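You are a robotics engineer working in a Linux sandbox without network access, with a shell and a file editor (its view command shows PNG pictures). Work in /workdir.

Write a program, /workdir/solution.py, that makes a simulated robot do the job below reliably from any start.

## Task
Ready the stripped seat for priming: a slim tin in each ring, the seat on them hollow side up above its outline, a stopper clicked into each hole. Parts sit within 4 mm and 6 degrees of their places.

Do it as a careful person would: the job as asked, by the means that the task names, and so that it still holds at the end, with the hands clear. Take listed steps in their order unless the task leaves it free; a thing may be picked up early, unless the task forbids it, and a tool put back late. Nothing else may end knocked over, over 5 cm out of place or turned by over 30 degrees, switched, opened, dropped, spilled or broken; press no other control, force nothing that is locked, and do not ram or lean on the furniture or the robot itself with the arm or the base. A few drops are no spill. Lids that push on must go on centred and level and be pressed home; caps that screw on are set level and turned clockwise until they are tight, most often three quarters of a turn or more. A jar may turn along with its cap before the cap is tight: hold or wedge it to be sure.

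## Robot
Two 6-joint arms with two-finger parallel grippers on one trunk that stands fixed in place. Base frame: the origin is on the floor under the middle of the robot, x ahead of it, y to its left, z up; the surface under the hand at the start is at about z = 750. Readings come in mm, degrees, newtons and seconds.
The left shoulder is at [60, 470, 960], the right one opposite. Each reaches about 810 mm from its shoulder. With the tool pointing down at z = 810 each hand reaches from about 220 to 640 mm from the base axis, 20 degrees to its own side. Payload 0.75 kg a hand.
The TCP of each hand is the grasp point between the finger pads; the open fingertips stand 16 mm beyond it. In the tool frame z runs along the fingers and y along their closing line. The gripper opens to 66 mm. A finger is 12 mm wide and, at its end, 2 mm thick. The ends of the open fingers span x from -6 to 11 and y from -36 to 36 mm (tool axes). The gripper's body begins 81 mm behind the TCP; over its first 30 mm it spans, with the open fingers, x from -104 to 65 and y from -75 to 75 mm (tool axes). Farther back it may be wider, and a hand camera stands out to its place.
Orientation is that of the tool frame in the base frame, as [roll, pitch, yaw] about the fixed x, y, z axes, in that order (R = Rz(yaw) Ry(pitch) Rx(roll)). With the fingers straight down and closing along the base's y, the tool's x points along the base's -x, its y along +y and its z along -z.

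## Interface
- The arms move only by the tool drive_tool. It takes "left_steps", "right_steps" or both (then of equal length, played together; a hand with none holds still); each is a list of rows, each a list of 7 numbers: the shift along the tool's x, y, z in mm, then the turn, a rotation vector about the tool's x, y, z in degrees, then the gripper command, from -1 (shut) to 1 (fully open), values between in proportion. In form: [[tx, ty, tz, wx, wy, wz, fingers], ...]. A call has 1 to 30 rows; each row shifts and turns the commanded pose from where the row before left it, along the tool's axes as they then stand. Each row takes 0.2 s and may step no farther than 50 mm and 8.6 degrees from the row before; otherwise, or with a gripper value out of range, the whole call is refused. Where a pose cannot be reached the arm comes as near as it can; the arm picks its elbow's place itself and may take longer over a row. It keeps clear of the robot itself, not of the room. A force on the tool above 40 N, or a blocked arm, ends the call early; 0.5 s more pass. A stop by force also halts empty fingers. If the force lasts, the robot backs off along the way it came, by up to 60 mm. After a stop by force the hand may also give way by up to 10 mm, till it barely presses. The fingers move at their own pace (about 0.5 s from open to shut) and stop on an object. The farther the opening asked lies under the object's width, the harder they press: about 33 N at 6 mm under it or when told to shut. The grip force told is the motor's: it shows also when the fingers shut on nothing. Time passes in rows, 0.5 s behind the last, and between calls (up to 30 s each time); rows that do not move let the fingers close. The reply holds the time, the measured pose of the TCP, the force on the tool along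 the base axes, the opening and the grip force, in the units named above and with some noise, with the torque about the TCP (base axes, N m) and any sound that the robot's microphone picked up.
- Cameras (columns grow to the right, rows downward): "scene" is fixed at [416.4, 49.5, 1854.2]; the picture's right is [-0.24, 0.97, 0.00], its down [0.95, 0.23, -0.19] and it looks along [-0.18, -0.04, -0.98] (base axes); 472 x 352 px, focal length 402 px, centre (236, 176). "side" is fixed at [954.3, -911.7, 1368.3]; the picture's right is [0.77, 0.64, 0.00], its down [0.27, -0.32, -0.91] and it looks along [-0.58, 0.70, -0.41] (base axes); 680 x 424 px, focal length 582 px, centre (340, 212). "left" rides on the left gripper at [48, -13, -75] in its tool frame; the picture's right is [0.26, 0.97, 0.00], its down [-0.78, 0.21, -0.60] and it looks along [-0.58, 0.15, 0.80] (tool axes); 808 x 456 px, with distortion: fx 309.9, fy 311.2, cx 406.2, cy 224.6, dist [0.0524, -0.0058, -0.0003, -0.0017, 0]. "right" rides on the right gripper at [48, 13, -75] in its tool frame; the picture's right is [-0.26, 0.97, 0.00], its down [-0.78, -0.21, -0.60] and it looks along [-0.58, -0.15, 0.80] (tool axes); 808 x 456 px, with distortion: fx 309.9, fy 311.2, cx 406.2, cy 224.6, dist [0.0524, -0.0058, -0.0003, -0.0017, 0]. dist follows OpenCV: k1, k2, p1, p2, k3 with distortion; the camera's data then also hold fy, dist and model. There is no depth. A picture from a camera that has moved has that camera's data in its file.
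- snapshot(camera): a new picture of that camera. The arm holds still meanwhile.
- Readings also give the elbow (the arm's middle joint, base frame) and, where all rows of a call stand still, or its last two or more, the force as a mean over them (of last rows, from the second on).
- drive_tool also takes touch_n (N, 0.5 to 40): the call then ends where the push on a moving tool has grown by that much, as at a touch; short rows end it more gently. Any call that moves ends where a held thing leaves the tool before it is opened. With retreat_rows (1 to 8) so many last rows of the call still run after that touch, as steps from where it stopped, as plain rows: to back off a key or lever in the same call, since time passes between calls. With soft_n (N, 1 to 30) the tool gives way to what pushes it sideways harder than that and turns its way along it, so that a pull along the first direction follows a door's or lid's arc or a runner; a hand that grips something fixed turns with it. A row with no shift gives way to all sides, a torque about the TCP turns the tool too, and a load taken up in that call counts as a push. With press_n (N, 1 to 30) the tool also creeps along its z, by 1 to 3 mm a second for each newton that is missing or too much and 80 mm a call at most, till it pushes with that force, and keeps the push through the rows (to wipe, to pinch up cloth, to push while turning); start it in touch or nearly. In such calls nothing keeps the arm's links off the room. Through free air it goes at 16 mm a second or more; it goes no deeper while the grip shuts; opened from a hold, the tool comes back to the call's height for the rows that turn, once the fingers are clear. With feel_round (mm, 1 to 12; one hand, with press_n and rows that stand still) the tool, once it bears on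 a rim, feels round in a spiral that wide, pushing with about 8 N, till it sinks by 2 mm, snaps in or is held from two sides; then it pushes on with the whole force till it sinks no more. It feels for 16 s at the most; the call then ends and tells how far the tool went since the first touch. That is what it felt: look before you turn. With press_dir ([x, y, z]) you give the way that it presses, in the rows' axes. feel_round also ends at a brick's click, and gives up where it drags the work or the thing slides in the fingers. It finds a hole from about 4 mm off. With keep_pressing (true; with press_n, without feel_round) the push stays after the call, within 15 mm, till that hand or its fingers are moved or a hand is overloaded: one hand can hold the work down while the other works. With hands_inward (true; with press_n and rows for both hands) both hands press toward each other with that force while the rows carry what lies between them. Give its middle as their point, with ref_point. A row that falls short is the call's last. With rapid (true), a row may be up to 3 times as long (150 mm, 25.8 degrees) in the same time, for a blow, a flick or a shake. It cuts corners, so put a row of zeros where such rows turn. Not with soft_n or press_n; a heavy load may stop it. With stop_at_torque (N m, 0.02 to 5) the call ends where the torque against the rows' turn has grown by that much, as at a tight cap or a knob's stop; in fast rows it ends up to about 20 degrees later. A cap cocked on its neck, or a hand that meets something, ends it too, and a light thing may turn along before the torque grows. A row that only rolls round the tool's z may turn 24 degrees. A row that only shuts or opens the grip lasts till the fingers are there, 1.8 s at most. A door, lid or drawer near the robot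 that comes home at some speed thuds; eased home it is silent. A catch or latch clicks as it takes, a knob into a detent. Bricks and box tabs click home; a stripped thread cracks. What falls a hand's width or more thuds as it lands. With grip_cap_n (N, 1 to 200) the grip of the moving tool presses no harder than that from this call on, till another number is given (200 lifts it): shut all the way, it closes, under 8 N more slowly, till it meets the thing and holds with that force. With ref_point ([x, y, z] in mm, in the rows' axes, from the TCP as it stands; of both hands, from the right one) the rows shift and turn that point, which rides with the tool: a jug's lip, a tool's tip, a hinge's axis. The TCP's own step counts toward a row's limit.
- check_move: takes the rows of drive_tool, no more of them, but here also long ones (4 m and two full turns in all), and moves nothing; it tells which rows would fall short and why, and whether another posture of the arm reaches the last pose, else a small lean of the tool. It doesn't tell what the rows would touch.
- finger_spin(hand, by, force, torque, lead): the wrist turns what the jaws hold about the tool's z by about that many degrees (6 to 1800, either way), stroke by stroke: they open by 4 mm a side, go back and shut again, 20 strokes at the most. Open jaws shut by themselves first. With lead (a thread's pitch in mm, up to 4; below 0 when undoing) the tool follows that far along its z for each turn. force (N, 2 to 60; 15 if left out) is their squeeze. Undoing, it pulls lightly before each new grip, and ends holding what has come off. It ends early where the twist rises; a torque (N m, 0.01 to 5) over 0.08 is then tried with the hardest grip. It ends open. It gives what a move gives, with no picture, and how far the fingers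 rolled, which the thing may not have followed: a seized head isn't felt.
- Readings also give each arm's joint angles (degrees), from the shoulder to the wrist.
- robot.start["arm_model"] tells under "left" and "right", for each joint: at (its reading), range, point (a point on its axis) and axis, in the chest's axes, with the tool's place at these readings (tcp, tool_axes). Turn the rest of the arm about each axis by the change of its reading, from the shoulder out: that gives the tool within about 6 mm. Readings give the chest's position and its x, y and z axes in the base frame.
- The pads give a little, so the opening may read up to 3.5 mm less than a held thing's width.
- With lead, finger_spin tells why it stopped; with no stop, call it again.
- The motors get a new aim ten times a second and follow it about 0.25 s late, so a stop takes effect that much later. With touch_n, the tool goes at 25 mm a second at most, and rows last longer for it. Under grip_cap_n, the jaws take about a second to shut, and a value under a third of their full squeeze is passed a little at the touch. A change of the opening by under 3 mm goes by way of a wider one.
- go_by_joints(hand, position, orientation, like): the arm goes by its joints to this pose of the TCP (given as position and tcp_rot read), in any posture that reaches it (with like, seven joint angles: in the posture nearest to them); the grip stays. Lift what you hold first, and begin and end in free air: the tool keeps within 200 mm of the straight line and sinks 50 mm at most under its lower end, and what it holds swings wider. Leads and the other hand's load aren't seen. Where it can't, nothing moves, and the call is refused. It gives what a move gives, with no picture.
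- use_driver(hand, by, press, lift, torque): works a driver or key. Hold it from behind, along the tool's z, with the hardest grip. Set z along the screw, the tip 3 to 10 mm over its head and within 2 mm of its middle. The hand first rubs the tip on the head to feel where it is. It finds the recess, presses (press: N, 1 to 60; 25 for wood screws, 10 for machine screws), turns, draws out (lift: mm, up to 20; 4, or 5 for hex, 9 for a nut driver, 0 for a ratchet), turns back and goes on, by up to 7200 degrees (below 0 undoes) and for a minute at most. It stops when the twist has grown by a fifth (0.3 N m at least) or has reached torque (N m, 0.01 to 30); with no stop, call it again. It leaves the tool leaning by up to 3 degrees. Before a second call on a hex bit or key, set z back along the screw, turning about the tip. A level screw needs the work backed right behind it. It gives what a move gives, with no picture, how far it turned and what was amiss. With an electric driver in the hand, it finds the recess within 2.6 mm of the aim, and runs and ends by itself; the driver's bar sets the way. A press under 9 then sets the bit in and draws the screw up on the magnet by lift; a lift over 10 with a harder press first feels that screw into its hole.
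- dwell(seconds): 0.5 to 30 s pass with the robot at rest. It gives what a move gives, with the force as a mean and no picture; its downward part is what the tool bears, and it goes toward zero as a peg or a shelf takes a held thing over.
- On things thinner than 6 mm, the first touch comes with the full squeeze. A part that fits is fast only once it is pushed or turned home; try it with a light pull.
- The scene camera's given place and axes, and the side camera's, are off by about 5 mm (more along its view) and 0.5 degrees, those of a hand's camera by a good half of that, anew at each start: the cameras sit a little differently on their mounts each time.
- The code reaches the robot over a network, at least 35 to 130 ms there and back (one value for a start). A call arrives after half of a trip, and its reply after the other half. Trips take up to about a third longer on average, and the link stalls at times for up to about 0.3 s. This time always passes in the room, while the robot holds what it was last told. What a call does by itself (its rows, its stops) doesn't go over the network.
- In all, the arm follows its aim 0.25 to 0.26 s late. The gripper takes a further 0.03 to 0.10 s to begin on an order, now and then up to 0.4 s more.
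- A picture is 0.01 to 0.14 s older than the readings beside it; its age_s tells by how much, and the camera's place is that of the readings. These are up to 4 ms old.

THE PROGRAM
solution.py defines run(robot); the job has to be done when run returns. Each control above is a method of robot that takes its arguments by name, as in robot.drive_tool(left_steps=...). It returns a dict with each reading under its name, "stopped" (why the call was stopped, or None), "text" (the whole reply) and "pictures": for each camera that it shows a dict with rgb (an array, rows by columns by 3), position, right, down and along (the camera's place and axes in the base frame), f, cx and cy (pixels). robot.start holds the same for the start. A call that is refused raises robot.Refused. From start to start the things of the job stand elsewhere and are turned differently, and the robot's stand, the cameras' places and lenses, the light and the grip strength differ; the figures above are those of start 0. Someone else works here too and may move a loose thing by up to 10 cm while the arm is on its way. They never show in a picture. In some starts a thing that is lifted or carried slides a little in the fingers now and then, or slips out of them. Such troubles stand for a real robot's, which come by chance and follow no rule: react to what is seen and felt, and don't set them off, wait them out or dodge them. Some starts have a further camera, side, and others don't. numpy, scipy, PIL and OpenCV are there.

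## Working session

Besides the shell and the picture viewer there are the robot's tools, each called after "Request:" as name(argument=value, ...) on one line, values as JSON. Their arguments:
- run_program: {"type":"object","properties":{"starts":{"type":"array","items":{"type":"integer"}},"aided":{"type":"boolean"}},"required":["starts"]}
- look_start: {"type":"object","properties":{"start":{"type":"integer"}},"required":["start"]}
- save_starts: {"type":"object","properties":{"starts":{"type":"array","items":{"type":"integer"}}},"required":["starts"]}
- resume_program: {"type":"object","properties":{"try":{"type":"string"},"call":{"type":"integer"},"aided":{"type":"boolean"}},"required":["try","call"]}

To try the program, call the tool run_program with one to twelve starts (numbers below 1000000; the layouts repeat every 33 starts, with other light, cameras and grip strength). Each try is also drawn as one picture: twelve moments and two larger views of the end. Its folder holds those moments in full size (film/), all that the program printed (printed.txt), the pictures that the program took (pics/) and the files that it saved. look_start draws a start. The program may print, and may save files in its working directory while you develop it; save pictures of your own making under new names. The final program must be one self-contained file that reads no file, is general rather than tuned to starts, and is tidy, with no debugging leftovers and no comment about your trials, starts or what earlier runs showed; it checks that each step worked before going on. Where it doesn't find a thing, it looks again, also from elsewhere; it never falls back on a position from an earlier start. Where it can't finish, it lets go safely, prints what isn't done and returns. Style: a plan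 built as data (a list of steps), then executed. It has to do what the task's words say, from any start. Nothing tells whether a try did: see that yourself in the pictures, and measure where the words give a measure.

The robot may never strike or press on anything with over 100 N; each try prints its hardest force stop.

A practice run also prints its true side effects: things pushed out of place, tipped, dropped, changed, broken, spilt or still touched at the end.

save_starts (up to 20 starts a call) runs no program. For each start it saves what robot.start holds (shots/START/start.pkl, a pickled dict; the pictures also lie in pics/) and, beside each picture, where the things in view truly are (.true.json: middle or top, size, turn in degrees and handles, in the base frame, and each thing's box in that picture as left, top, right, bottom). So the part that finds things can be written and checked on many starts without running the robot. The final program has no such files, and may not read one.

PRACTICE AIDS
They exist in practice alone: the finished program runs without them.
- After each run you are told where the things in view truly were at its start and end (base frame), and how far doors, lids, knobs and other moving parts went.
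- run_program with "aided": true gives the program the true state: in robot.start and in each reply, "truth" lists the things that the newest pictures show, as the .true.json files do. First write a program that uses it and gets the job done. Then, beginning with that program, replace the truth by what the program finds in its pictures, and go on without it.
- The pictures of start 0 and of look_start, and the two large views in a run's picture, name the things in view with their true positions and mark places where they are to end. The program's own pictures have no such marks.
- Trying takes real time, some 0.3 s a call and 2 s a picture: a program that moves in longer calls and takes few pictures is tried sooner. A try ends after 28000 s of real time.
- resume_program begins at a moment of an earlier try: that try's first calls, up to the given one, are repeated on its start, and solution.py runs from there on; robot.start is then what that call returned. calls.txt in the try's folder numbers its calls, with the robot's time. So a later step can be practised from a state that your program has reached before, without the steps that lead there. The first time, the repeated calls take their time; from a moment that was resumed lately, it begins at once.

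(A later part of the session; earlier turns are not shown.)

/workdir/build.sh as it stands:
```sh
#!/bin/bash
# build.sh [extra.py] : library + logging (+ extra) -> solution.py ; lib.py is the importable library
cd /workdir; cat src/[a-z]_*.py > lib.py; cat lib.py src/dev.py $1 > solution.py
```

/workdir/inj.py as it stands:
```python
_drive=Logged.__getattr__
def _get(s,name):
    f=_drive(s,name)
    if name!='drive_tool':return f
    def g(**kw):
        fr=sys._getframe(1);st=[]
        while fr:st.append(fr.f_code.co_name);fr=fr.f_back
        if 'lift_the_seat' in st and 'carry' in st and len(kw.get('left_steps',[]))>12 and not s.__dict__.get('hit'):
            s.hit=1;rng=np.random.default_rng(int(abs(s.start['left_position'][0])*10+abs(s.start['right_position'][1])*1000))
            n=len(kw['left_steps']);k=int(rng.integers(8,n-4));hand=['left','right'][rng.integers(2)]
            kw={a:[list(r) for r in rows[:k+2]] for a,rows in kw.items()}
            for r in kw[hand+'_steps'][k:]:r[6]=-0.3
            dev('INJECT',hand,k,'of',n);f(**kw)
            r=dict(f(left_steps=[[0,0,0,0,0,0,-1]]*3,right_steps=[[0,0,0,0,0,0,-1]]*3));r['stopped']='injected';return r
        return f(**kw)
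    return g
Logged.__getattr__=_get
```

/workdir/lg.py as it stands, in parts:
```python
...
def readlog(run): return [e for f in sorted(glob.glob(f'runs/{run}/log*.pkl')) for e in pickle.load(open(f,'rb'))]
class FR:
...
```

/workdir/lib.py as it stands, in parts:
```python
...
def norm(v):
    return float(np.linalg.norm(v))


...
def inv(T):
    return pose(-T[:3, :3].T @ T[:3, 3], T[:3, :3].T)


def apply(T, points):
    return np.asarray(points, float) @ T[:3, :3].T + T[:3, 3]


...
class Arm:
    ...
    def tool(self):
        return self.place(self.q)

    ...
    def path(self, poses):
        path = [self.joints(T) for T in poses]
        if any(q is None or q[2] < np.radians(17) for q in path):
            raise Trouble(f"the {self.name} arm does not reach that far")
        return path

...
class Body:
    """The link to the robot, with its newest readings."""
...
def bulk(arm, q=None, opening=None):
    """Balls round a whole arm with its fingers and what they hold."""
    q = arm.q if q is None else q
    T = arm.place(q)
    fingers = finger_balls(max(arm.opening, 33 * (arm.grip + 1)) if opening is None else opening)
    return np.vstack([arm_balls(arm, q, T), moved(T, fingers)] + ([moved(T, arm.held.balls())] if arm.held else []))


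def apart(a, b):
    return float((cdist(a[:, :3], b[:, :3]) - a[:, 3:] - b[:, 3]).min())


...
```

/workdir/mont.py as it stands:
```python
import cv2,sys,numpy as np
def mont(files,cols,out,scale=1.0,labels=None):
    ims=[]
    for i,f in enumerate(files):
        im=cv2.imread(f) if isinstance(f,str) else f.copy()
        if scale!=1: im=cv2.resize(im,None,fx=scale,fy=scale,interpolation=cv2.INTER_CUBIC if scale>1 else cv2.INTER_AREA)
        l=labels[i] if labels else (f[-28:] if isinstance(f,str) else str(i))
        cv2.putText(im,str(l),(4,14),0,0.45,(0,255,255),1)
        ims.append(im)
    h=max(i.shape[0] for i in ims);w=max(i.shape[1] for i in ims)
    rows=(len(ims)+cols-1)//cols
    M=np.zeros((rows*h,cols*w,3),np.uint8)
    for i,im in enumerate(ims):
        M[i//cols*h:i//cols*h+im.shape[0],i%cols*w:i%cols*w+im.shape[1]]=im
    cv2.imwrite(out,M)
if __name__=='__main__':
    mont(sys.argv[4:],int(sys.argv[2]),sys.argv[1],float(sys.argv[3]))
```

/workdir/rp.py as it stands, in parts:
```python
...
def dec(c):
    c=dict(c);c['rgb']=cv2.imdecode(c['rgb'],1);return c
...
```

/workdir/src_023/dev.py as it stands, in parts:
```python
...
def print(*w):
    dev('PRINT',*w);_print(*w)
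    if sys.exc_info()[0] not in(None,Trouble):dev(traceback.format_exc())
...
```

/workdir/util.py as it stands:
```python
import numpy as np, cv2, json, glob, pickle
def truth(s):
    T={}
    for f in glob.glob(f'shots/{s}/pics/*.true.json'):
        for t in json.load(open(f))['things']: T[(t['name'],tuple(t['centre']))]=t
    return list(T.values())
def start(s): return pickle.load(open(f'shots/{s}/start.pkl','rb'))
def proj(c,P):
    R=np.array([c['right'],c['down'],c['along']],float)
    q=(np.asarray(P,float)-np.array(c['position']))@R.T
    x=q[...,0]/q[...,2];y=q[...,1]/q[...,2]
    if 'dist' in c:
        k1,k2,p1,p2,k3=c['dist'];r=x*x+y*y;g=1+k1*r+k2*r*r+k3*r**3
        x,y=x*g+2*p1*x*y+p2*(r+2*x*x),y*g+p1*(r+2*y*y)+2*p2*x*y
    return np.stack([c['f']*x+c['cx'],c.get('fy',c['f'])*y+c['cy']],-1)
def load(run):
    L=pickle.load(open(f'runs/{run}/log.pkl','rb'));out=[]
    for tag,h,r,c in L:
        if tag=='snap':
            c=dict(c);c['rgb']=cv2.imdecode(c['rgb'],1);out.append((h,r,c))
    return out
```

```bash
cd /workdir && cat src/e_room.py src/f_sight.py
```

```text
# ---------------------------------------------------------------- the room, for keeping clear of things

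def balls(radius, xs, ys, zs):
    return np.array([[x, y, z, radius] for x in xs for y in ys for z in zs], float)


def moved(T, some):
    return np.column_stack([apply(T, some[:, :3]), some[:, 3]])


def finger_balls(opening):
    rows = []
    for z in (14.5, 8, 1, -7, -16, -26, -37, -49, -62):
        low, high = np.interp(z, [-62, -37, 15.5], [-28, -20, -1]), np.interp(z, [-49, -26, 15.5], [28, 17, 8.2])
        thick = np.interp(z, [-49, -26, 15.5], [27, 20, 2])
        rows += [[x, side * (opening / 2 + y), z, 1.0] for side in (1, -1) for y in (1, thick - 1)
                 for x in np.linspace(low + 1, high - 1, 3)]
    return np.array(rows)


def hand_balls(side):
    """The rail, the camera, the housing opposite it, and the wrist."""
    return np.vstack([balls(15, (-14, 14), np.linspace(-62, 62, 7), [-93]),
                      balls(15, (30, 51), [-13 * side], [-84]),
                      balls(20, (-60, -87), (-9, 9), (-112, -135)),
                      balls(40, [0], [0], (-130, -165, -200))])


def box_distance(points, low, high):
    out = np.maximum(np.subtract(low, points), np.subtract(points, high))
    return np.linalg.norm(np.maximum(out, 0), axis=1) + np.minimum(out.max(1), 0)


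def slab_distance(across, z, low, high):
    up = np.maximum(low - z, z - high)
    return np.hypot(np.maximum(across, 0), np.maximum(up, 0)) + np.minimum(np.maximum(across, up), 0)


class Thing:
    """A tin, a stopper or the seat. T has its origin under the middle of the upright thing."""

    SIZES = {"tin": (TIN_RADIUS, TIN_HEIGHT), "stopper": (STOPPER_RADIUS, STOPPER_HEIGHT), "seat": (0.0, SEAT_HEIGHT)}

    def __init__(self, kind, T, share=1.0):
        self.kind, self.T, self.share = kind, T, share
        self.radius, self.height = self.SIZES[kind]

    @property
    def foot(self):
        return self.T[:3, 3]

    @property
    def middle(self):
        return apply(self.T, [0, 0, self.height / 2])

    @property
    def tilt(self):
        return angle(self.T[:3, 2], Z)

    def at(self, T, share=1.0):
        return Thing(self.kind, T, share)

    def apart_from(self, things):
        """Whether none of the things can be this very one."""
        return all(other.kind != self.kind or norm(other.middle - self.middle) > 1.8 * self.radius for other in things)

    def distance(self, points):
        p = apply(inv(self.T), points)
        if self.kind != "seat":
            return slab_distance(np.hypot(p[:, 0], p[:, 1]) - self.radius, p[:, 2], 0, self.height)
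        out = saddle_distance(p)
        wall = slab_distance(abs(out + SEAT_WALL / 2) - SEAT_WALL / 2, p[:, 2], 0, self.height)
        return np.minimum(wall, slab_distance(out, p[:, 2], 0, SEAT_FLOOR))

    def hull(self):
        """Points whose convex hull is the thing."""
        if self.kind == "seat":
            return apply(self.T, np.vstack([saddle(0, z, 40)[0] for z in (0, self.height)]))
        return apply(self.T, drum(self.radius, 0, self.height))

    def balls(self):
        if self.kind == "seat":
            return moved(self.T, np.column_stack([np.vstack([saddle(-8, 8, 50)[0], saddle(-35, 8, 20)[0]]), [8] * 70]))
        edge = self.radius / 3
        rings = [circle([0, 0, z], self.radius - edge, 8, "any").points for z in np.linspace(edge, self.height - edge, 4)]
        return moved(self.T, np.column_stack([np.vstack(rings), [edge] * 32]))


class Room:
    """What stands around: the board, the robot's own table, the tools behind the board, and loose things."""

    def __init__(self, base, things=()):
        self.base, self.things = base, list(things)
        self.boxes = [([-3000, -3000, -100], [3000, 3000, BENCH]),
                      ([*-BOARD_HALF, -100], [*BOARD_HALF, 0]),
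                      ([*(RACK[1, :2] - RACK_HALF), -100], [*(RACK[1, :2] + RACK_HALF), RACK[1, 2]]),
                      ([128, -3000, -100], [3000, 3000, 42]),
                      ([235, -3000, -100], [3000, 3000, 260])]
        self.own = [([-400, -640, 780], [198, 640, 843]), ([-250, -60, 843], [-60, 60, 2000]),
                    ([-100, 385, 843], [145, 555, 940]), ([-100, -555, 843], [145, -385, 940])]

    def but(self, without=(), extra=()):
        return Room(self.base, [t for t in self.things if t not in without] + list(extra))

    def levels(self):
        """The heights that things may rest at, from the top down."""
        return [t.foot[2] + SEAT_FLOOR for t in self.things if t.kind == "seat"] + [RACK[1, 2], 0.0, BENCH]

    def ground(self, point):
        """Height of the seat's floor, the rack, the board or the bench under a point."""
        for seat in (t for t in self.things if t.kind == "seat" and point[2] > t.foot[2]):
            if saddle_distance(apply(inv(seat.T), [point]))[0] < 0:
                return seat.foot[2] + SEAT_FLOOR
        if (abs(point[:2] - RACK[1, :2]) < RACK_HALF).all():
            return RACK[1, 2]
        return 0.0 if (abs(point[:2]) < BOARD_HALF + 1).all() else BENCH

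    def clearance(self, some, skip=(), floor=True):
        """How near the balls come to anything; without floor, to anything but the bench or board that they are over."""
        if len(some) == 0:
            return np.inf
        points = some[:, :3]
        own = apply(inv(self.base), points)
        near = [box_distance(points, *box) for box in self.boxes[0 if floor else 1 if points[:, 2].min() < 1.5 else 2:]]
        near += [box_distance(own, *box) for box in self.own]
        near += [t.distance(points) for t in self.things if t not in skip]
        near += [slab_distance(abs(np.hypot(*(points - ring)[:, :2].T) - RING_RADIUS) - 2, points[:, 2], -100, RING_HEIGHT)
                 for ring in RINGS]
        return float((np.min(near, 0) - some[:, 3]).min())


def arm_balls(arm, q, T=None):
    """Balls round an arm's hand, forearm and upper arm, without the fingers."""
    points = apply(arm.base, arm.chain.forward(q + arm.errors[6:12])[2])
    links = np.vstack([np.linspace(points[4], points[2], 7)[1:], np.linspace(points[2], points[1], 7)[1:3]])
    hand = moved(arm.place(q) if T is None else T, hand_balls(arm.side))
    return np.vstack([hand, np.column_stack([links, [42] * len(links)])])


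def bulk(arm, q=None, opening=None):
    """Balls round a whole arm with its fingers and what they hold."""
    q = arm.q if q is None else q
    T = arm.place(q)
    fingers = finger_balls(max(arm.opening, 33 * (arm.grip + 1)) if opening is None else opening)
    return np.vstack([arm_balls(arm, q, T), moved(T, fingers)] + ([moved(T, arm.held.balls())] if arm.held else []))


def apart(a, b):
    return float((cdist(a[:, :3], b[:, :3]) - a[:, 3:] - b[:, 3]).min())


# ---------------------------------------------------------------- finding things in pictures

EDGES = {"tin": tin_edges, "stopper": stopper_edges, "seat": seat_edges}
WORK_AREA = np.array([[-160.0, -700.0], [190.0, 560.0]])


def flat_matches(picture, edges, z, low, high, yaws, count=4, cell=3.0):
    """The poses, between the corners low and high at the height z, where a flat model best meets edges."""
    pad = int(np.linalg.norm(edges.points[:, :2], axis=1).max() / cell) + 2
    grid, uv, shown = picture.level_grid(np.subtract(low, pad * cell), np.add(high, pad * cell), z, cell)
    slopes = np.array([np.gradient(gain * cv2.GaussianBlur(picture.channel(name, uv), (0, 0), 0.7))
                       for name, gain in GAINS])
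    merits = []
    for a in np.arange(12) * np.pi / 12:
        merit = np.minimum(np.linalg.norm(slopes[:, 0] * np.cos(a) + slopes[:, 1] * np.sin(a), axis=0) / 0.05, 1)
        merits.append((cv2.GaussianBlur(merit, (0, 0), 1) - cv2.GaussianBlur(merit, (0, 0), 6)) * shown)
    rows, columns = np.array(shown.shape) - 2 * pad
    found = []
    for R in (about(Z, yaw) for yaw in yaws):
        across, cells = edges.across @ R.T, np.rint(edges.points @ R.T / cell).astype(int) + pad
        ways = np.rint(np.arctan2(across[:, 1], across[:, 0]) * 12 / np.pi).astype(int) % 12
        score = sum(merits[way][i:i + rows, j:j + columns] for way, (i, j, _) in zip(ways, cells))
        for _ in range(2):
            i, j = np.unravel_index(score.argmax(), score.shape)
            found.append((score[i, j], pose(grid[i + pad, j + pad], R)))
            score[max(i - 15, 0):i + 15, max(j - 15, 0):j + 15] = -np.inf
    return [T for _, T in sorted(found, key=lambda match: -match[0])[:count]]


def find_board(picture):
    """The board's pose in the base frame, from a fixed camera; None if it doesn't show."""
    best = 0, None
    for T in flat_matches(picture, BOARD, BENCH_IN_BASE - BENCH, (250, -250), (750, 400), range(-15, 16, 3), 6):
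        fit = Fit([(picture, lambda eye: BOARD, lambda x: inv(picture.T) @ nudged(T, x), None)], spread([4, 4, 6], [0.4, 0.4, 1.5]))
        if fit.found[0] > max(best[0], 100) and fit.share[0] > 0.35:
            best = fit.found[0], nudged(T, fit.x)
    return best[1]


def fit_thing(picture, thing, prior):
    """The thing moved to where the picture shows it; its share tells how many of its edges were met."""
    centre = thing.height / 2 * Z
    start = thing.T @ pose(centre)
    fit = Fit([(picture, EDGES[thing.kind], lambda x: inv(picture.T) @ nudged(start, x) @ pose(-centre), None)], prior)
    return thing.at(nudged(start, fit.x) @ pose(-centre), fit.found[0] / (fit.found[0] / max(fit.share[0], 1e-6) + 6))


def fit_held(picture, mount, held, opening, down):
    """The held tin or stopper, in the tool's frame, moved to where the hand's camera shows it.

    It may have slid the way down or turned between the pads, but is taken to have stayed unless the picture says otherwise.
    """
    centre, doubt, best = pose(held.height / 2 * Z), 1.6 + held.height / 30, (-1, held)
    for slide, tilt in itertools.product((0, 0.13, 0.26, 0.39), (0, -14, 14, -28, 28)):
        start = nudged(held.T @ centre, np.r_[slide * held.height * down * [1, 0, 1], np.radians(tilt) * Y])

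        def model(eye):
            edges = EDGES[held.kind](eye)
            return edges[~behind_a_finger(apply(start @ inv(centre), edges.points), mount[:3, 3], opening)]

        fit = Fit([(picture, model, lambda x: inv(mount) @ nudged(start, x) @ inv(centre), 0 * picture.hidden)],
                  spread([doubt, 0.4, doubt], [1, 5, 1]))
        thing = held.at(nudged(start, fit.x) @ inv(centre))
        thing.share = fit.share[0] * (fit.found[0] > 20)
        change = norm(thing.middle - held.middle) / held.height + angle(thing.T[:3, 2], held.T[:3, 2]) / 100
        best = max(best, (fit.found[0] * fit.share[0] * np.exp(-0.7 * change), thing), key=lambda option: option[0])
        if best[1].share > 0.68:
            break
    return best[1]


def find_seat(picture, z, low, high):
    """The seat, hollow side up with its underside at the height z; None if it doesn't show."""
    rim = Edges(*saddle(-2, 0, 120), "any")
    seats = [fit_thing(picture, Thing("seat", shifted(T, -12 * Z)), spread([4, 4, 2], [1, 1, 3]))
             for T in flat_matches(picture, rim, z + 12, low, high, range(0, 360, 4))]
    seat = max(seats, key=lambda seat: seat.share)
    return seat if seat.share > 0.4 else None


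def colour_spots(picture, kind, z, low, high):
    """Places at the height z where the colour of a tin's label or of a stopper stands out."""
    channel, cell, width, least = {"tin": ("green", 4.0, 130, 0.035), "stopper": ("orange", 1.5, 26, 0.12)}[kind]
    grid, uv, shown = picture.level_grid(low, high, z, cell)
    if not shown.any():
        return []
    colour = picture.channel(channel, uv)
    colour[~shown] = np.median(colour[shown])
    colour = cv2.GaussianBlur(colour, (0, 0), 2.0)
    disc = cv2.getStructuringElement(cv2.MORPH_ELLIPSE, (int(width / cell) | 1,) * 2)
    excess = colour - np.maximum(cv2.morphologyEx(colour, cv2.MORPH_OPEN, disc), np.median(colour[shown]))
    spots = []
    while excess.max() > least and len(spots) < 8:
        peak = np.unravel_index(excess.argmax(), excess.shape)
        near = np.linalg.norm(grid - grid[peak], axis=2) < 0.45 * width + 8
        spots.append(np.average(grid[near], axis=0, weights=np.maximum(excess[near] - excess[peak] / 2, 0)))
        excess[near] = 0
    return spots


def identify(picture, kind, spot, room):
    """The tin or stopper that shows in the direction of spot, standing or lying, as it fits best."""
    radius, height = Thing.SIZES[kind]
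    sight = unit(spot - picture.T[:3, 3])
    depth = 1.0 + norm(spot - picture.T[:3, 3]) / 150

    def resting(rise):
        """The thing's middle if that is so high above the ground."""
        for level in room.levels():
            middle = spot + sight * (level + rise - spot[2]) / sight[2] + (kind == "tin") * 12 * unit(sight * [1, 1, 0])
            if room.ground(middle) >= level - 1:
                break
        return middle

    wide = radius / 3 + 1
    standing = Thing(kind, pose(resting(height / 2) - height / 2 * Z))
    tilt = 5.0 if kind == "tin" else 1.5
    best = fit_thing(picture, standing, spread([wide, wide, depth], [tilt, tilt, 0.1]))
    best.share += 0.05
    for heading in range(0, 360, 45) if best.share < 0.85 else ():
        lying = Thing(kind, along(resting(radius), about(Z, heading) @ X) @ pose(-height / 2 * Z))
        best = max(best, fit_thing(picture, lying, spread([wide, wide, depth], [3, 3, 14])), key=lambda t: t.share)
    return best


def find_things(picture, kind, room, low=WORK_AREA[0], high=WORK_AREA[1], level=0.0):
    """The tins or stoppers that a picture shows between the corners low and high, the clearest first."""
    found = [identify(picture, kind, spot, room) for spot in colour_spots(picture, kind, level + Thing.SIZES[kind][1] / 2.5, low, high)]
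    kept = []
    for thing in sorted(found, key=lambda thing: -thing.share):
        if thing.share > 0.4 and thing.apart_from(kept):
            kept.append(thing)
    return kept


def agreed(seen):
    """One thing for each place where the pictures show one, the best supported first; its share is that support."""
    groups = []
    for thing in sorted(seen, key=lambda thing: -thing.share):
        group = next((g for g in groups if norm(thing.middle - g[0].middle) < 12 + 1.2 * thing.radius), None)
        if group:
            group.append(thing)
        else:
            groups.append([thing])
    for group in groups:
        group[0].share = sum(thing.share ** 2 for thing in group)
    return sorted((group[0] for group in groups), key=lambda thing: -thing.share)
```

```bash
cd /workdir && ./build.sh inj.py && (timeout 500 python fake.py "[0,3,11,15,22,25]" > v/fk1.txt 2>&1 &) ; timeout 500 python fl.py stopper "range(0,8)" 2>&1 | cut -c1-220; cat v/fk1.txt | cut -c1-220
```

```text
0 [ 56.  20. 103.] 218 28 [472 120] |7 |8 sL-40:2.5 |9 sR50:2.0 |10 sR-0:0.5 13s 587
1 [  81. -334.    7.] 342 15 [372 120] |7 |8 sR41:2.3 |9 sR46:2.2 |10 TURN sR-0:1.8 |10 sR-28:2.2 25s 694
2 [-36. -25. 103.] 33 27 [422  20] |7 |8 sR41:2.3 |9 sL-43:2.7 |10 sR-0:0.3 13s 608
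3 [-47. -31. 103.] 210 26 [522  70] |7 |8 sL-44:2.5 |9 sR46:1.9 |10 sR12:0.6 12s 579
4 [  2.  49. 103.] 29 23 [472  70] |7 |8 sR50:2.4 |9 sR46:1.9 |10 TURN MAKE TROUBLE no hand can bring a stopper to its hole 23s 451
5 [  55. -163.    7.] 103 22 [522  70] |7 |8 sR50:3.2 |9 sR46:1.9 |10 TURN MAKE TROUBLE no hand can bring a stopper to its hole 19s 461
6 [ -28. -230.    7.] 135 14 [472  70] |7 |8 sR50:2.4 |9 sR46:1.9 |10 TURN MAKE TROUBLE no hand can bring a stopper to its hole 26s 459
7 [ 71. -43. 103.] 81 31 [472 120] |7 |8 sR34:1.3 |7 |8 TURN MAKE TROUBLE no hand can bring a stopper to its hole 17s 273
0 [372 120] |3 sR-0:0.0 |4 tR24:0.3 |4 tR-0:0.1 |5 |5 |6 |8 sR41:2.3 |9 sR24:2.6 |10 sR-0:0.5 |11 |12 58s 1289
3 [422  70] |3 sR12:0.5 |4 tR24:0.4 |4 tR-0:0.1 |5 |5 |6 |8 sL12:1.8 |9 sR46:1.9 |10 sR-0:0.3 |11 |12 58s 1250
```

```bash
cd /workdir && for r in 95 91 66 87; do echo == $r; grep -n -E "STOP [^N]|PRINT|INJECT" runs/023_start$r/notes.txt | cut -c1-230; done
```

```text
== 95
37:[156] slide_the_seat/drag_seat/slide STOP stopped in row 28 (left hand): the force on the tool passed its limit at 40 N (the readings are from after the stop); the commanded pose is now the measured one HEARD None
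38:[156] PRINT Not yet so that the seat lies within reach of both hands: the left hand was stopped.
62:[222] INJECT right 16 of 22
63:[224] PRINT Not yet so that the seat lies on the tins: the seat was stopped or lost on its way.
64:[227] let_go/lower_seat STOP stopped in row 12 (left hand): the force on the tool changed by as much as was asked; the commanded pose now lies on the row's line, as far along as the tool got HEARD None
124:[429] PRINT Done: the seat is ready for priming.
== 91
49:[194] INJECT right 8 of 22
50:[196] PRINT Not yet so that the seat lies on the tins: the seat was stopped or lost on its way.
51:[199] let_go/lower_seat STOP stopped in row 23 (left hand): the force on the tool changed by as much as was asked; the commanded pose now lies on the row's line, as far along as the tool got HEARD None
112:[395] click_a_stopper/push_in/slide STOP stopped in row 6 (right hand): the arm was blocked (hand on the other arm); the commanded pose is now the measured one HEARD None
113:[395] PRINT Not yet so that a stopper is clicked into the near rear hole: the right hand was stopped.
153:[524] PRINT Done: the seat is ready for priming.
== 66
41:[165] INJECT left 8 of 22
42:[167] PRINT Not yet so that the seat lies on the tins: the seat was stopped or lost on its way.
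66:[248] lift_the_seat/carry STOP stopped in row 7 (right hand): the held thing left the tool; the commanded pose is now the measured one HEARD None
67:[248] PRINT Not yet so that the seat lies on the tins: the seat was stopped or lost on its way.
88:[319] lift_the_seat/carry STOP stopped in row 22 (right hand): the held thing left the tool; the commanded pose is now the measured one HEARD None
89:[319] PRINT Not yet so that the seat lies on the tins: the seat was stopped or lost on its way.
90:[322] let_go/lower_seat STOP stopped in row 8 (left hand): the force on the tool changed by as much as was asked; the commanded pose now lies on the row's line, as far along as the tool got HEARD None
135:[456] PRINT Not yet so that a stopper is clicked into the nose hole: the stopper is not where it was.
145:[479] PRINT Not yet so that a stopper is clicked into the nose hole: a stopper is not where it was.
196:[657] PRINT Done: the seat is ready for priming.
== 87
4:[34] PRINT Not yet so that the parts are found: a tin is not in sight.
45:[175] INJECT right 13 of 22
46:[177] PRINT Not yet so that the seat lies on the tins: the seat was stopped or lost on its way.
120:[425] PRINT Done: the seat is ready for priming.
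```

```bash
cd /workdir && grep -H "left the tool" runs/0{18,20,22,23}_*/notes.txt | sed -E 's/runs\///; s/\/notes.txt//; s/ STOP.*\((left|right) hand\).*HEARD/ \1/' | cut -c1-150; cat v/fk1.txt | cut -c1-200; sed -n 25,40p runs/023_start95/notes.txt | cut -c1-200; sed -n 104,116p runs/023_start91/notes.txt | cut -c1-220
```

```text
018_start24:[144] lift_the_seat/carry right None
018_start8:[139] let_go/release/relax right None
022_start50:[154] let_go/put_away/put/travel/go right None
022_start50:[274] lift_the_seat/carry right None
022_start64:[168] lift_the_seat/carry left None
023_start66:[248] lift_the_seat/carry right None
023_start66:[319] lift_the_seat/carry right None
023_start68:[105] stand_a_tin/move/put/travel/go right None
023_start69:[104] stand_a_tin/move/put/travel/go right None
023_start69:[318] let_go/stop_holding/relax left None
023_start74:[209] lift_the_seat/carry left None
0 [372 120] |3 sR-0:0.0 |4 tR24:0.3 |4 tR-0:0.1 |5 |5 |6 |8 sR41:2.3 |9 sR24:2.6 |10 sR-0:0.5 |11 |12 58s 1289
3 [422  70] |3 sR12:0.5 |4 tR24:0.4 |4 tR-0:0.1 |5 |5 |6 |8 sL12:1.8 |9 sR46:1.9 |10 sR-0:0.3 |11 |12 58s 1250
[103] check_hold right [ 7.5  0.  26.7] axis [-20.9   0.4 -97.8] w 54.40 0.79 tin [  2.5 -25.2  84.9] tilt 0  | err [-0.5 -0.2 -1.1] tilt 0
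[106] check_hold right [ 7.5  0.1 26.7] axis [-20.9   0.2 -97.8] w 54.40 0.78 tin [  0.2 -26.6  70.3] tilt 0  | err [ 0.2 -0.6 -0.7] tilt 0
[115] inspect right tin [  0.4 -25.9  46.2] tilt 1  | err [-0.6 -0.9  0.2] tilt 0
[115] == a tin stands in each ring clock 162.50 [0.  0.  0.  0.  0.  0.  1.1 0.6] [-0.  -0.4 -0.2 -0.1  0.2 -0.   1.1  0.4]
[117] inspect right tin [  54.2 -194.5   46.2] tilt 1  | err [-0.8 -0.5  0.2] tilt 0
[129] check_hold right [ 3.2  0.1 24.6] axis [  -0.5   -0.8 -100. ] w 55.10 0.73 tin [  54.5 -194.7   83.2] tilt 0  | err [-0.5  0.3 -1.8] tilt 1
[131] check_hold right [ 3.4  0.2 24.5] axis [  -1.     0.1 -100. ] w 55.10 0.68 tin [  -1.  -163.3   85.1] tilt 0  | err [-0.  -0.3 -0.9] tilt 1
[134] check_hold right [ 3.4  0.1 24.5] axis [  -1.2    0.2 -100. ] w 55.10 0.69 tin [  -0.2 -162.7   70.5] tilt 0  | err [-0.2  0.3 -0.5] tilt 0
[142] inspect right tin [   0.7 -164.4   46.1] tilt 1  | err [-0.3 -0.4  0.1] tilt 0
[142] == the seat lies within reach of both hands clock 192.60 [0.  0.  0.  0.  0.  0.  1.1 0.6] [-0.  -0.4 -0.  -0.1  0.2 -0.   1.1  0.5]
[146] look_at_seat left seat [-39.7 304.    7.7] tilt 0 yaw -174.7 | err [-1.7 -1.  -0.3] tilt 0 yaw 186.0 (array([ 76, 156]), array([97., 63.]))
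[149] look_at_seat left seat [-39.8 303.3   8. ] tilt 0 yaw -174.4 | err [-1.8 -1.7 -0. ] tilt 0 yaw 186.0 (array([ 0, 87]), array([ 0., 85.]))
[156] slide_the_seat/drag_seat/slide STOP stopped in row 28 (left hand): the force on the tool passed its limit at 40 N (the readings are from after the stop); the commanded pose is now the measured o
[156] PRINT Not yet so that the seat lies within reach of both hands: the left hand was stopped.
[160] == the parts are found clock 245.00 [-0.   0.1  0.1 -0.2 -0.1 -0.2  1.   0.4] [0.  0.  0.  0.  0.  0.  1.  0.4]
[163] seats [(array([-15.6, 229.3,  -0.7]), 0.9704103171209165, np.float64(0.7025641025641025))]
[375] look_at_seat right seat [  0.9 -85.4 100. ] tilt 0 yaw 0.1 | err [-0.1  0.6 -0. ] tilt 0 yaw 0.0 (array([ 0, 55]), array([ 0., 47.]))
[375] check_hold right [ 7.  -0.3 10.5] axis [-74.3  -1.7 -66.9] w 11.80 0.73 stopper [-54.9 -33.6 120.6] tilt 2  | err [0.1 0.4 0.6] tilt 4
[383] push 0 0 [ 1.2 -1.9  6.6] [0.8 1.1 5.1] False
[384]   force 5 [0.6 1.  4.1] False
[387] look_at_seat right seat [  0.9 -85.5 100. ] tilt 0 yaw -0.0 | err [-0.1  0.5 -0. ] tilt 0 yaw 0.0 (array([ 0, 53]), array([ 0., 57.]))
[387] check_hold right [ 7.1 -0.3 10.6] axis [-76.7  -0.9 -64.2] w 11.80 0.72 stopper [-59.4 -27.7 114.5] tilt 5  | err [ 0.6  1.3 -0.5] tilt 5
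[392] push 0 0 [-0.7 -0.2  8.8] [1.6 2.  8.6] False
[393]   force 5 [1.2 2.3 7.4] False
[395] click_a_stopper/push_in/slide STOP stopped in row 6 (right hand): the arm was blocked (hand on the other arm); the commanded pose is now the measured one HEARD None
[395] PRINT Not yet so that a stopper is clicked into the near rear hole: the right hand was stopped.
[401] check_hold right [ 7.2 -0.2 10.2] axis [-76.   -0.3 -64.9] w 11.80 0.69 stopper [  91.7 -227.2   84.5] tilt 4  | err [-0.3  0.8 -0.5] tilt 4
[404] check_hold right [ 7.3 -0.1 10. ] axis [-76.5   0.1 -64.4] w 11.80 0.75 stopper [  95.2 -236.4   48.9] tilt 2  | err [ 0.2  1.6 -0.1] tilt 2
[413] == the parts are found clock 754.40 [0.  0.  0.  0.  0.  0.  1.4 0.5] [ 0.   0.8 -0.2 -1.3  0.1  1.3  1.6  0.2]
```

```bash
cd /workdir && cat dump.py; python dump.py 023_start95 150 157 l 2>&1 | cut -c1-200; python dump.py 023_start91 364 396 2>&1 | cut -c1-200 | tail -45; ls runs/023_start95 runs/023_start95/film
```

```text
"""dump.py RUN n0 n1 : tool places (board frame), forces and truth"""
from lg import *
import sys
run,n0,n1=sys.argv[1],int(sys.argv[2]),int(sys.argv[3]);L=readlog(run);body=Body(FR(run,L))
tr=L[0][2].get('truth');b=np.array([t for t in tr if t['name']=='spraying board'][0]['centre']) if tr else 0
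np.set_printoptions(precision=1);last=None
for e in L[1:]:
    r=e[2]
    if e[0]=='refused':print('refused',r);continue
    body.readings.update(r)
    if 'arms' in r and r['n']<=n0:
        for a,st in zip(body.arms,r['arms']):
            for k,v in st.items():setattr(a,k,v)
    if n0<=r['n']<=n1:
        if e[0]=='snap':
            print(r['n'],'snap',e[1],'/'.join(r['tag'].split('/')[-2:]),'; '.join(f"{t.kind[:2]} {t.middle.round().astype(int)} t{t.t['tilt']}"+(f" y{t.t['yaw']+90}" if t.kind=='seat' else '') for t in true_things(r,b)));continue
        print(r['n'],'/'.join(r['tag'].split('/')[-3:]),*[f"{a.name[0].upper()}{'*' if a.name+'_steps' in e[1] else ''} {a.tool[:3,3]} F{a.reading('wrist_force').round().astype(int)} w{a.opening}" for a in body.arms if len(sys.argv)<5 or a.name[0] in sys.argv[4]],r.get('stopped') or '',r.get('heard') or '')
150 pinch/near/slide L* [ 34.6 311.5  47.3] F[2 0 4] w22.1  
151 pinch/near/slide L* [ 36.7 310.4  40.2] F[2 0 3] w22.1  
152 pinch/near/slide L* [ 36.1 310.3  32.6] F[ 0 -1  5] w22.1  
153 pinch/near/slide L* [ 36.8 309.4  26.1] F[1 0 3] w22.1  
154 pinch/near/slide L* [ 36.6 311.1  19.1] F[ 2 -1  3] w22.1  
155 drag_seat/shut_on_rim/open_to L* [ 36.8 311.6  18.8] F[0 1 8] w3.3  
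156 slide_the_seat/drag_seat/slide L* [-32.5 305.4  34.6] F[ 1  0 -2] w4.5 stopped in row 28 (left hand): the force on the tool passed its limit at 40 N (the readings are from after the stop); the com
157 let_go/lower_seat L* [-31.5 305.6  21.8] F[0 0 3] w3.1  
364 click_a_stopper/take/slide L [-261.8  671.   294.1] F[-1  1  0] w0.0 R* [  13.4 -367.4   65.1] F[ 6 -2 -5] w12.1  
365 snap right click_a_stopper/take se [  1 -86 100] t0 y0.0; ti [  0 -29  46] t0; ti [   1 -163   46] t0; st [ 59 -24 108] t0; st [  15 -364   53] t2; st [-103 -225   13] t0
366 click_a_stopper/travel/go L [-261.7  670.9  294. ] F[-1  0 -1] w0.0 R* [-58.2 -24.5 161.8] F[1 2 2] w11.9  
367 snap right click_a_stopper/look_at_seat se [  1 -86 100] t0 y0.0; ti [  0 -29  46] t0; ti [   1 -163   46] t0; st [ 59 -24 108] t0; st [-57 -22 150] t1; st [-103 -225   13] t0
368 hold_seat_down/open_to/open_to L* [-261.7  670.9  294. ] F[0 0 0] w0.0 R [-58.2 -24.7 161.1] F[2 0 3] w11.9  
369 hold_seat_down/travel/go L* [ -9.1  -5.3 163.7] F[-9  9  0] w0.0 R [-58.3 -25.8 159. ] F[-1 -1  2] w11.9  
370 snap left hold_seat_down/look_at_seat se [  1 -86 100] t0 y0.0; ti [  0 -29  46] t0; ti [   1 -163   46] t0; st [ 59 -24 108] t0; st [-57 -23 147] t1; st [-103 -225   13] t0
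371 hold_seat_down/near/slide L* [ 12.1 -26.  143.1] F[-12  16   3] w0.0 R [-52.8 -32.1 155.1] F[ 1 -5 -1] w11.8  
372 hold_seat_down/near/slide L* [ 13.  -25.9 134.3] F[-10  12   8] w0.0 R [-53.3 -33.3 148.4] F[ 3 -3 -6] w11.8  
373 hold_seat_down/near/slide L* [ 12.2 -27.  129.4] F[-3  5 10] w0.0 R [-53.6 -34.5 144.3] F[ 2 -3 -6] w11.8  
374 click_a_stopper/hold_seat_down/slide L* [  7.7 -26.6 114.8] F[-4  5 19] w0.0 R [-55.9 -35.9 132.4] F[  4  -3 -14] w11.8  
375 snap right push_in/look_at_seat se [  1 -86 100] t0 y0.0; ti [  0 -29  46] t0; ti [   1 -163   46] t0; st [ 59 -24 108] t0; st [-55 -34 120] t4; st [-103 -225   13] t0
376 push_in/near/slide L [  7.6 -26.4 113. ] F[-1  4 19] w0.0 R* [-55.1 -35.7 131.3] F[  0  -5 -18] w11.8  
377 push_in/near/slide L [  7.6 -26.5 112.6] F[-3  4 18] w0.0 R* [-56.  -34.8 129.8] F[  8  -1 -14] w11.8  
378 push_in/near/slide L [ 10.  -24.1 112.3] F[-4  6 19] w0.0 R* [-55.1 -31.9 127.5] F[ -4 -12  -6] w11.8  
379 push_in/near/slide L [ 11.9 -22.1 112.1] F[-11  16  17] w0.0 R* [-53.4 -30.1 127. ] F[ -5 -12  -4] w11.8  
380 click_a_stopper/push_in/settle L [ 12.2 -21.7 112.1] F[-12  15  17] w0.0 R* [-53.6 -29.2 126.8] F[ 12  -4 -10] w11.8  
381 click_a_stopper/push_in/settle L [ 12.2 -21.7 112. ] F[-10  14  18] w0.0 R* [-56.4 -28.6 126.3] F[12 -3 -8] w11.8  
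382 click_a_stopper/push_in/settle L [ 12.3 -21.7 112.1] F[-10  15  17] w0.0 R* [-56.8 -28.5 126.3] F[ 11  -4 -10] w11.8  
383 click_a_stopper/push_in/slide L [ 13.5 -20.6 112. ] F[-9 14 16] w0.0 R* [-57.5 -25.8 124.8] F[ 6 -8  3] w11.8  
384 click_a_stopper/push_in L [ 13.7 -20.5 112. ] F[-9 14 17] w0.0 R* [-57.8 -25.7 123.8] F[ -3 -13   3] w11.8  
385 click_a_stopper/push_in/relax L [ 14.  -20.3 112. ] F[-8 13 18] w0.0 R* [-57.6 -25.7 123.9] F[ -1 -10  -2] w11.8  
386 click_a_stopper/push_in/slide L [ 11.7 -22.7 112.2] F[-7 11 19] w0.0 R* [-60.1 -30.2 126.8] F[ 10  -2 -20] w11.8  
387 snap right push_in/look_at_seat se [  1 -86 100] t0 y0.0; ti [  0 -29  46] t0; ti [   1 -163   46] t0; st [ 59 -24 108] t0; st [-60 -29 115] t5; st [-103 -225   13] t0
388 push_in/near/slide L [ 11.8 -22.7 112.1] F[-7 10 18] w0.0 R* [-60.4 -28.6 127.4] F[ 16   1 -13] w11.8  
389 push_in/near/slide L [ 11.9 -22.6 112.1] F[-5 10 18] w0.0 R* [-60.1 -28.4 127.8] F[ 16   2 -12] w11.8  
390 push_in/near/slide L [ 12.3 -22.3 112.2] F[-6  9 18] w0.0 R* [-59.3 -28.  128.7] F[ 14   1 -12] w11.8  
391 push_in/near/slide L [ 12.5 -22.1 112.2] F[-5 10 18] w0.0 R* [-58.7 -27.6 128.9] F[ 4 -7 -6] w11.8  
392 click_a_stopper/push_in/slide L [ 14.2 -20.3 112.1] F[-3  9 17] w0.0 R* [-56.6 -25.6 128.6] F[ -3 -10  -1] w11.8  
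393 click_a_stopper/push_in L [ 14.4 -20.1 112. ] F[-4  8 16] w0.0 R* [-56.9 -25.3 127.4] F[ 4 -6  3] w11.8  
394 click_a_stopper/push_in/relax L [ 14.5 -20.2 112.1] F[-4 10 19] w0.0 R* [-57.1 -25.4 127.1] F[ -3 -12  -5] w11.8  
395 click_a_stopper/push_in/slide L [ 13.7 -21.3 112.1] F[0 1 0] w0.0 R* [-59.5 -28.8 128.7] F[-1 -1  0] w11.8 stopped in row 6 (right hand): the arm was blocked (hand on the other arm); the commanded
396 let_go/stop_holding/relax L* [ 19.9 -18.7 125.9] F[ 13 -12  -1] w0.0 R [-59.3 -29.1 128.5] F[-1 -2 -1] w11.8  
runs/023_start95:
calls.txt
film
film.png
log00.pkl
log01.pkl
log02.pkl
log03.pkl
log04.pkl
notes.txt
pics
printed.txt
solution.py

runs/023_start95/film:
00_0s.png
01_22s.png
02_52s.png
03_92s.png
04_139s.png
05_175s.png
06_249s.png
07_316s.png
08_442s.png
09_550s.png
10_720s.png
11_789s.png
```

```bash
cd /workdir && cat lg.py | head -60; cat > w1.py <<'EOF'
"""w1.py RUN n0 n1: model gap between the hands"""
from lg import *
import sys
run,n0,n1=sys.argv[1],int(sys.argv[2]),int(sys.argv[3]);L=readlog(run);body=Body(FR(run,L))
np.set_printoptions(precision=0,suppress=True)
for e in L[1:]:
    r=e[2]
    if e[0]=='refused':continue
    body.readings.update(r)
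    if 'arms' in r and r['n']<=n1:
        for a,st in zip(body.arms,r['arms']):
            for k,v in st.items():
                if k!='held':setattr(a,k,v)
    if n0<=r['n']<=n1 and e[0]!='snap':
        A,B=[bulk(a,None,a.opening) for a in body.arms]
        D=cdist(A[:,:3],B[:,:3])-A[:,3:]-B[:,3];i,j=np.unravel_index(D.argmin(),D.shape)
        l,rr=body.arms
        print(r['n'],round(D.min(),1),'L',apply(inv(l.tool),A[i,:3]),A[i,3],'R',apply(inv(rr.tool),B[j,:3]),B[j,3],'axes',l.tool[:3,2]*100,l.tool[:3,0]*100,rr.tool[:3,2]*100,rr.tool[:3,0]*100)
EOF
python w1.py 023_start91 366 380
```

```text
from lib import *
import pickle,glob,json
from mont import mont
from rp import dg,dec,true_things,draw,ba
np.set_printoptions(precision=2,suppress=True,linewidth=200)
def readlog(run): return [e for f in sorted(glob.glob(f'runs/{run}/log*.pkl')) for e in pickle.load(open(f,'rb'))]
class FR:
    def __init__(s,run,L):
        s.start=dict(L[0][2]);s.start['pictures']={}
        for f in glob.glob(f'runs/{run}/pics/000_*.png'):
            c=json.load(open(f[:-4]+'.json'));c['rgb']=cv2.imread(f)[...,::-1].copy();s.start['pictures'][f.split('000_')[-1][:-4]]=c
    def snapshot(s,camera): return {'pictures':{camera:s.c}}
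def snaps(run,want=lambda r:True,cams=('left','right'),locate=False):
    """yields pictures; p.arm is restored to the state just before the snapshot (shared object!)"""
    L=readlog(run);f=FR(run,L);body=Body(f)
    tr=L[0][2].get('truth');b=np.array([t for t in tr if t['name']=='spraying board'][0]['centre']) if tr else np.zeros(3)
    for e in L:
        if e[0]!='snap' or e[1] not in cams or 'arms' not in e[2] or not want(e[2]):continue
        r=e[2];body.readings.update(r);f.c=dec(e[3])
        for a,st in zip(body.arms,r['arms']):
            for k,v in st.items():setattr(a,k,copy.deepcopy(v))
            a.held=st['held'] and Thing(*st['held'])
        if e[1] in('left','right'):
            a=body.arms[e[1]=='right'];p=a.snap();p.arm=a
        else:p=body.snap(e[1]);p.T=r['scene'];a=None
        p.things=[Thing(*t) for t in r['things']];p.true=true_things(r,b);p.tag=r['tag'];p.n=r['n'];p.run=run;p.name=e[1];p.r=r;p.body=body
        if a:
            p.held=a.held
            if locate:p.fit=a.locate(p,[t.hull() for t in p.true])
            p.tool=a.tool;p.mount=a.mount.copy()
        yield p
366 647.8 L [ 14. -62. -93.] 15.0 R [ -87.    9. -112.] 20.0 axes [   2.    2. -100.] [-91. -41.  -3.] [ 21.  72. -66.] [-16. -64. -75.]
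368 648.1 L [ 14. -62. -93.] 15.0 R [ -87.    9. -112.] 20.0 axes [   2.    2. -100.] [-91. -41.  -3.] [ 21.  72. -66.] [-16. -64. -75.]
369 22.7 L [ 14. -15. -16.] 1.0 R [ -3. -10.   8.] 1.0 axes [ 54. -54. -64.] [-46.  45. -77.] [ 21.  72. -66.] [-17. -64. -75.]
371 9.0 L [-14. -62. -93.] 15.0 R [-19.  28. -37.] 1.0 axes [ 55. -55. -63.] [-44.  45. -78.] [ 22.  72. -66.] [-17. -64. -75.]
372 8.5 L [-14. -62. -93.] 15.0 R [-19.  28. -37.] 1.0 axes [ 55. -55. -63.] [-45.  43. -78.] [ 21.  71. -67.] [-17. -65. -74.]
373 8.6 L [ 14. -62. -93.] 15.0 R [-15.  25. -26.] 1.0 axes [ 55. -56. -63.] [-46.  42. -78.] [ 21.  71. -68.] [-17. -65. -74.]
374 8.5 L [-14. -62. -93.] 15.0 R [-19.  28. -37.] 1.0 axes [ 53. -55. -64.] [-49.  41. -76.] [ 20.  70. -69.] [-18. -67. -72.]
376 8.4 L [-14. -62. -93.] 15.0 R [-19.  28. -37.] 1.0 axes [ 53. -55. -64.] [-49.  42. -76.] [ 21.  69. -69.] [-15. -68. -72.]
377 8.5 L [-14. -62. -93.] 15.0 R [-19.  28. -37.] 1.0 axes [ 53. -55. -65.] [-48.  43. -76.] [ 21.  70. -68.] [-16. -66. -73.]
378 8.4 L [-14. -62. -93.] 15.0 R [-19.  28. -37.] 1.0 axes [ 54. -54. -65.] [-46.  45. -76.] [ 21.  71. -67.] [-17. -65. -74.]
379 8.3 L [-14. -62. -93.] 15.0 R [-19.  28. -37.] 1.0 axes [ 54. -54. -65.] [-46.  46. -76.] [ 22.  71. -67.] [-17. -65. -74.]
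380 8.3 L [-14. -62. -93.] 15.0 R [-19.  28. -37.] 1.0 axes [ 54. -54. -65.] [-45.  46. -76.] [ 22.  71. -67.] [-17. -64. -75.]
```

```bash
cd /workdir && cat > w2.py <<'EOF'
from lg import *
import sys
run=sys.argv[1];ns=eval(sys.argv[2]);ims=[]
for e in readlog(run):
    if e[0]=='snap' and e[2]['n'] in ns:ims.append(dec(e[3])['rgb'])
h=max(i.shape[0] for i in ims);w=max(i.shape[1] for i in ims)
ims=[np.pad(i,((0,h-i.shape[0]),(0,w-i.shape[1]),(0,0))) for i in ims]
if len(ims)%2:ims.append(ims[0]*0)
cv2.imwrite('v/w2.png',np.vstack([np.hstack(ims[k:k+2]) for k in range(0,len(ims),2)])[...,::-1])
EOF
python w2.py 023_start91 "[370,375]"
```

```text
(no output)
```

View /workdir/v/w2.png

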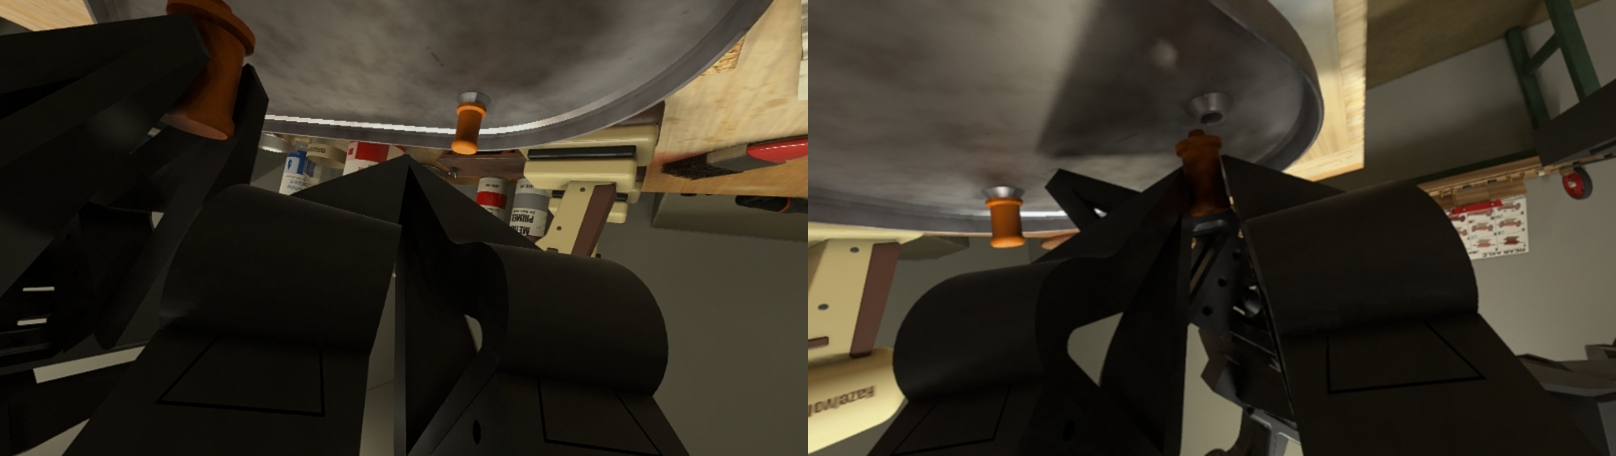

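```bash
cd /workdir && cat > w3.py <<'EOF'
"""w3.py PREFIX: least model gap between the arms, by step"""
from lg import *
import sys,os
for run in sorted(os.path.basename(p) for p in glob.glob('runs/'+sys.argv[1]+'*')):
    L=readlog(run);body=Body(FR(run,L));out=[];cur=None
    for e in L[1:]:
        r=e[2]
        if e[0]=='refused':continue
        body.readings.update(r)
        if 'arms' in r:
            for a,st in zip(body.arms,r['arms']):
                for k,v in st.items():
                    if k!='held':setattr(a,k,v)
        if e[0]!='snap':
            key='ins' if any(w in r['tag'] for w in('hold_seat_down','push_in','stop_holding','click_a_stopper/release')) else 'oth'
            if norm(body.arms[0].tool[:3,3]-body.arms[1].tool[:3,3])>600:g=999
            else:g=apart(*[bulk(a,None,a.opening) for a in body.arms])
            if out and out[-1][0]==key:out[-1][1]=min(out[-1][1],g)
            else:out.append([key,g])
    print(run,'ins',[round(g) for k,g in out if k=='ins'],'other',round(min(g for k,g in out if k=='oth')),flush=True)
EOF
python w3.py 022 & python w3.py 023 > v/w3.txt; wait; cat v/w3.txt
```

```text
022_start43 ins [40, 36, 42] other 146
022_start44 ins [32, 29, 999, 999, 75] other 117
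022_start47 ins [] other 999
022_start49 ins [35, 999, 26, 44] other 132
022_start50 ins [150, 38, 22, 51] other 148
022_start51 ins [39, 26, 42] other 148
022_start52 ins [42, 36, 42] other 146
022_start53 ins [23, 19, 84] other 104
022_start55 ins [13, 15, 999, 112] other 158
022_start56 ins [16, 18, 46] other 158
022_start61 ins [13, 33, 50] other 100
022_start64 ins [162, 999] other 163
023_start66 ins [133, 141, 156, 33, 37, 999, 57] other 88
023_start68 ins [] other 999
023_start69 ins [147] other 145
023_start73 ins [162] other 162
023_start74 ins [174, 49, 16, 79] other 154
023_start77 ins [148] other 146
023_start80 ins [156] other 147
023_start87 ins [150, 27, 19, 63] other 149
023_start91 ins [168, 15, 6, 6, 104] other 160
023_start93 ins [146, 27, 38, 54] other 146
023_start95 ins [143, 42, 35, 43] other 102
023_start97 ins [161] other 166
```

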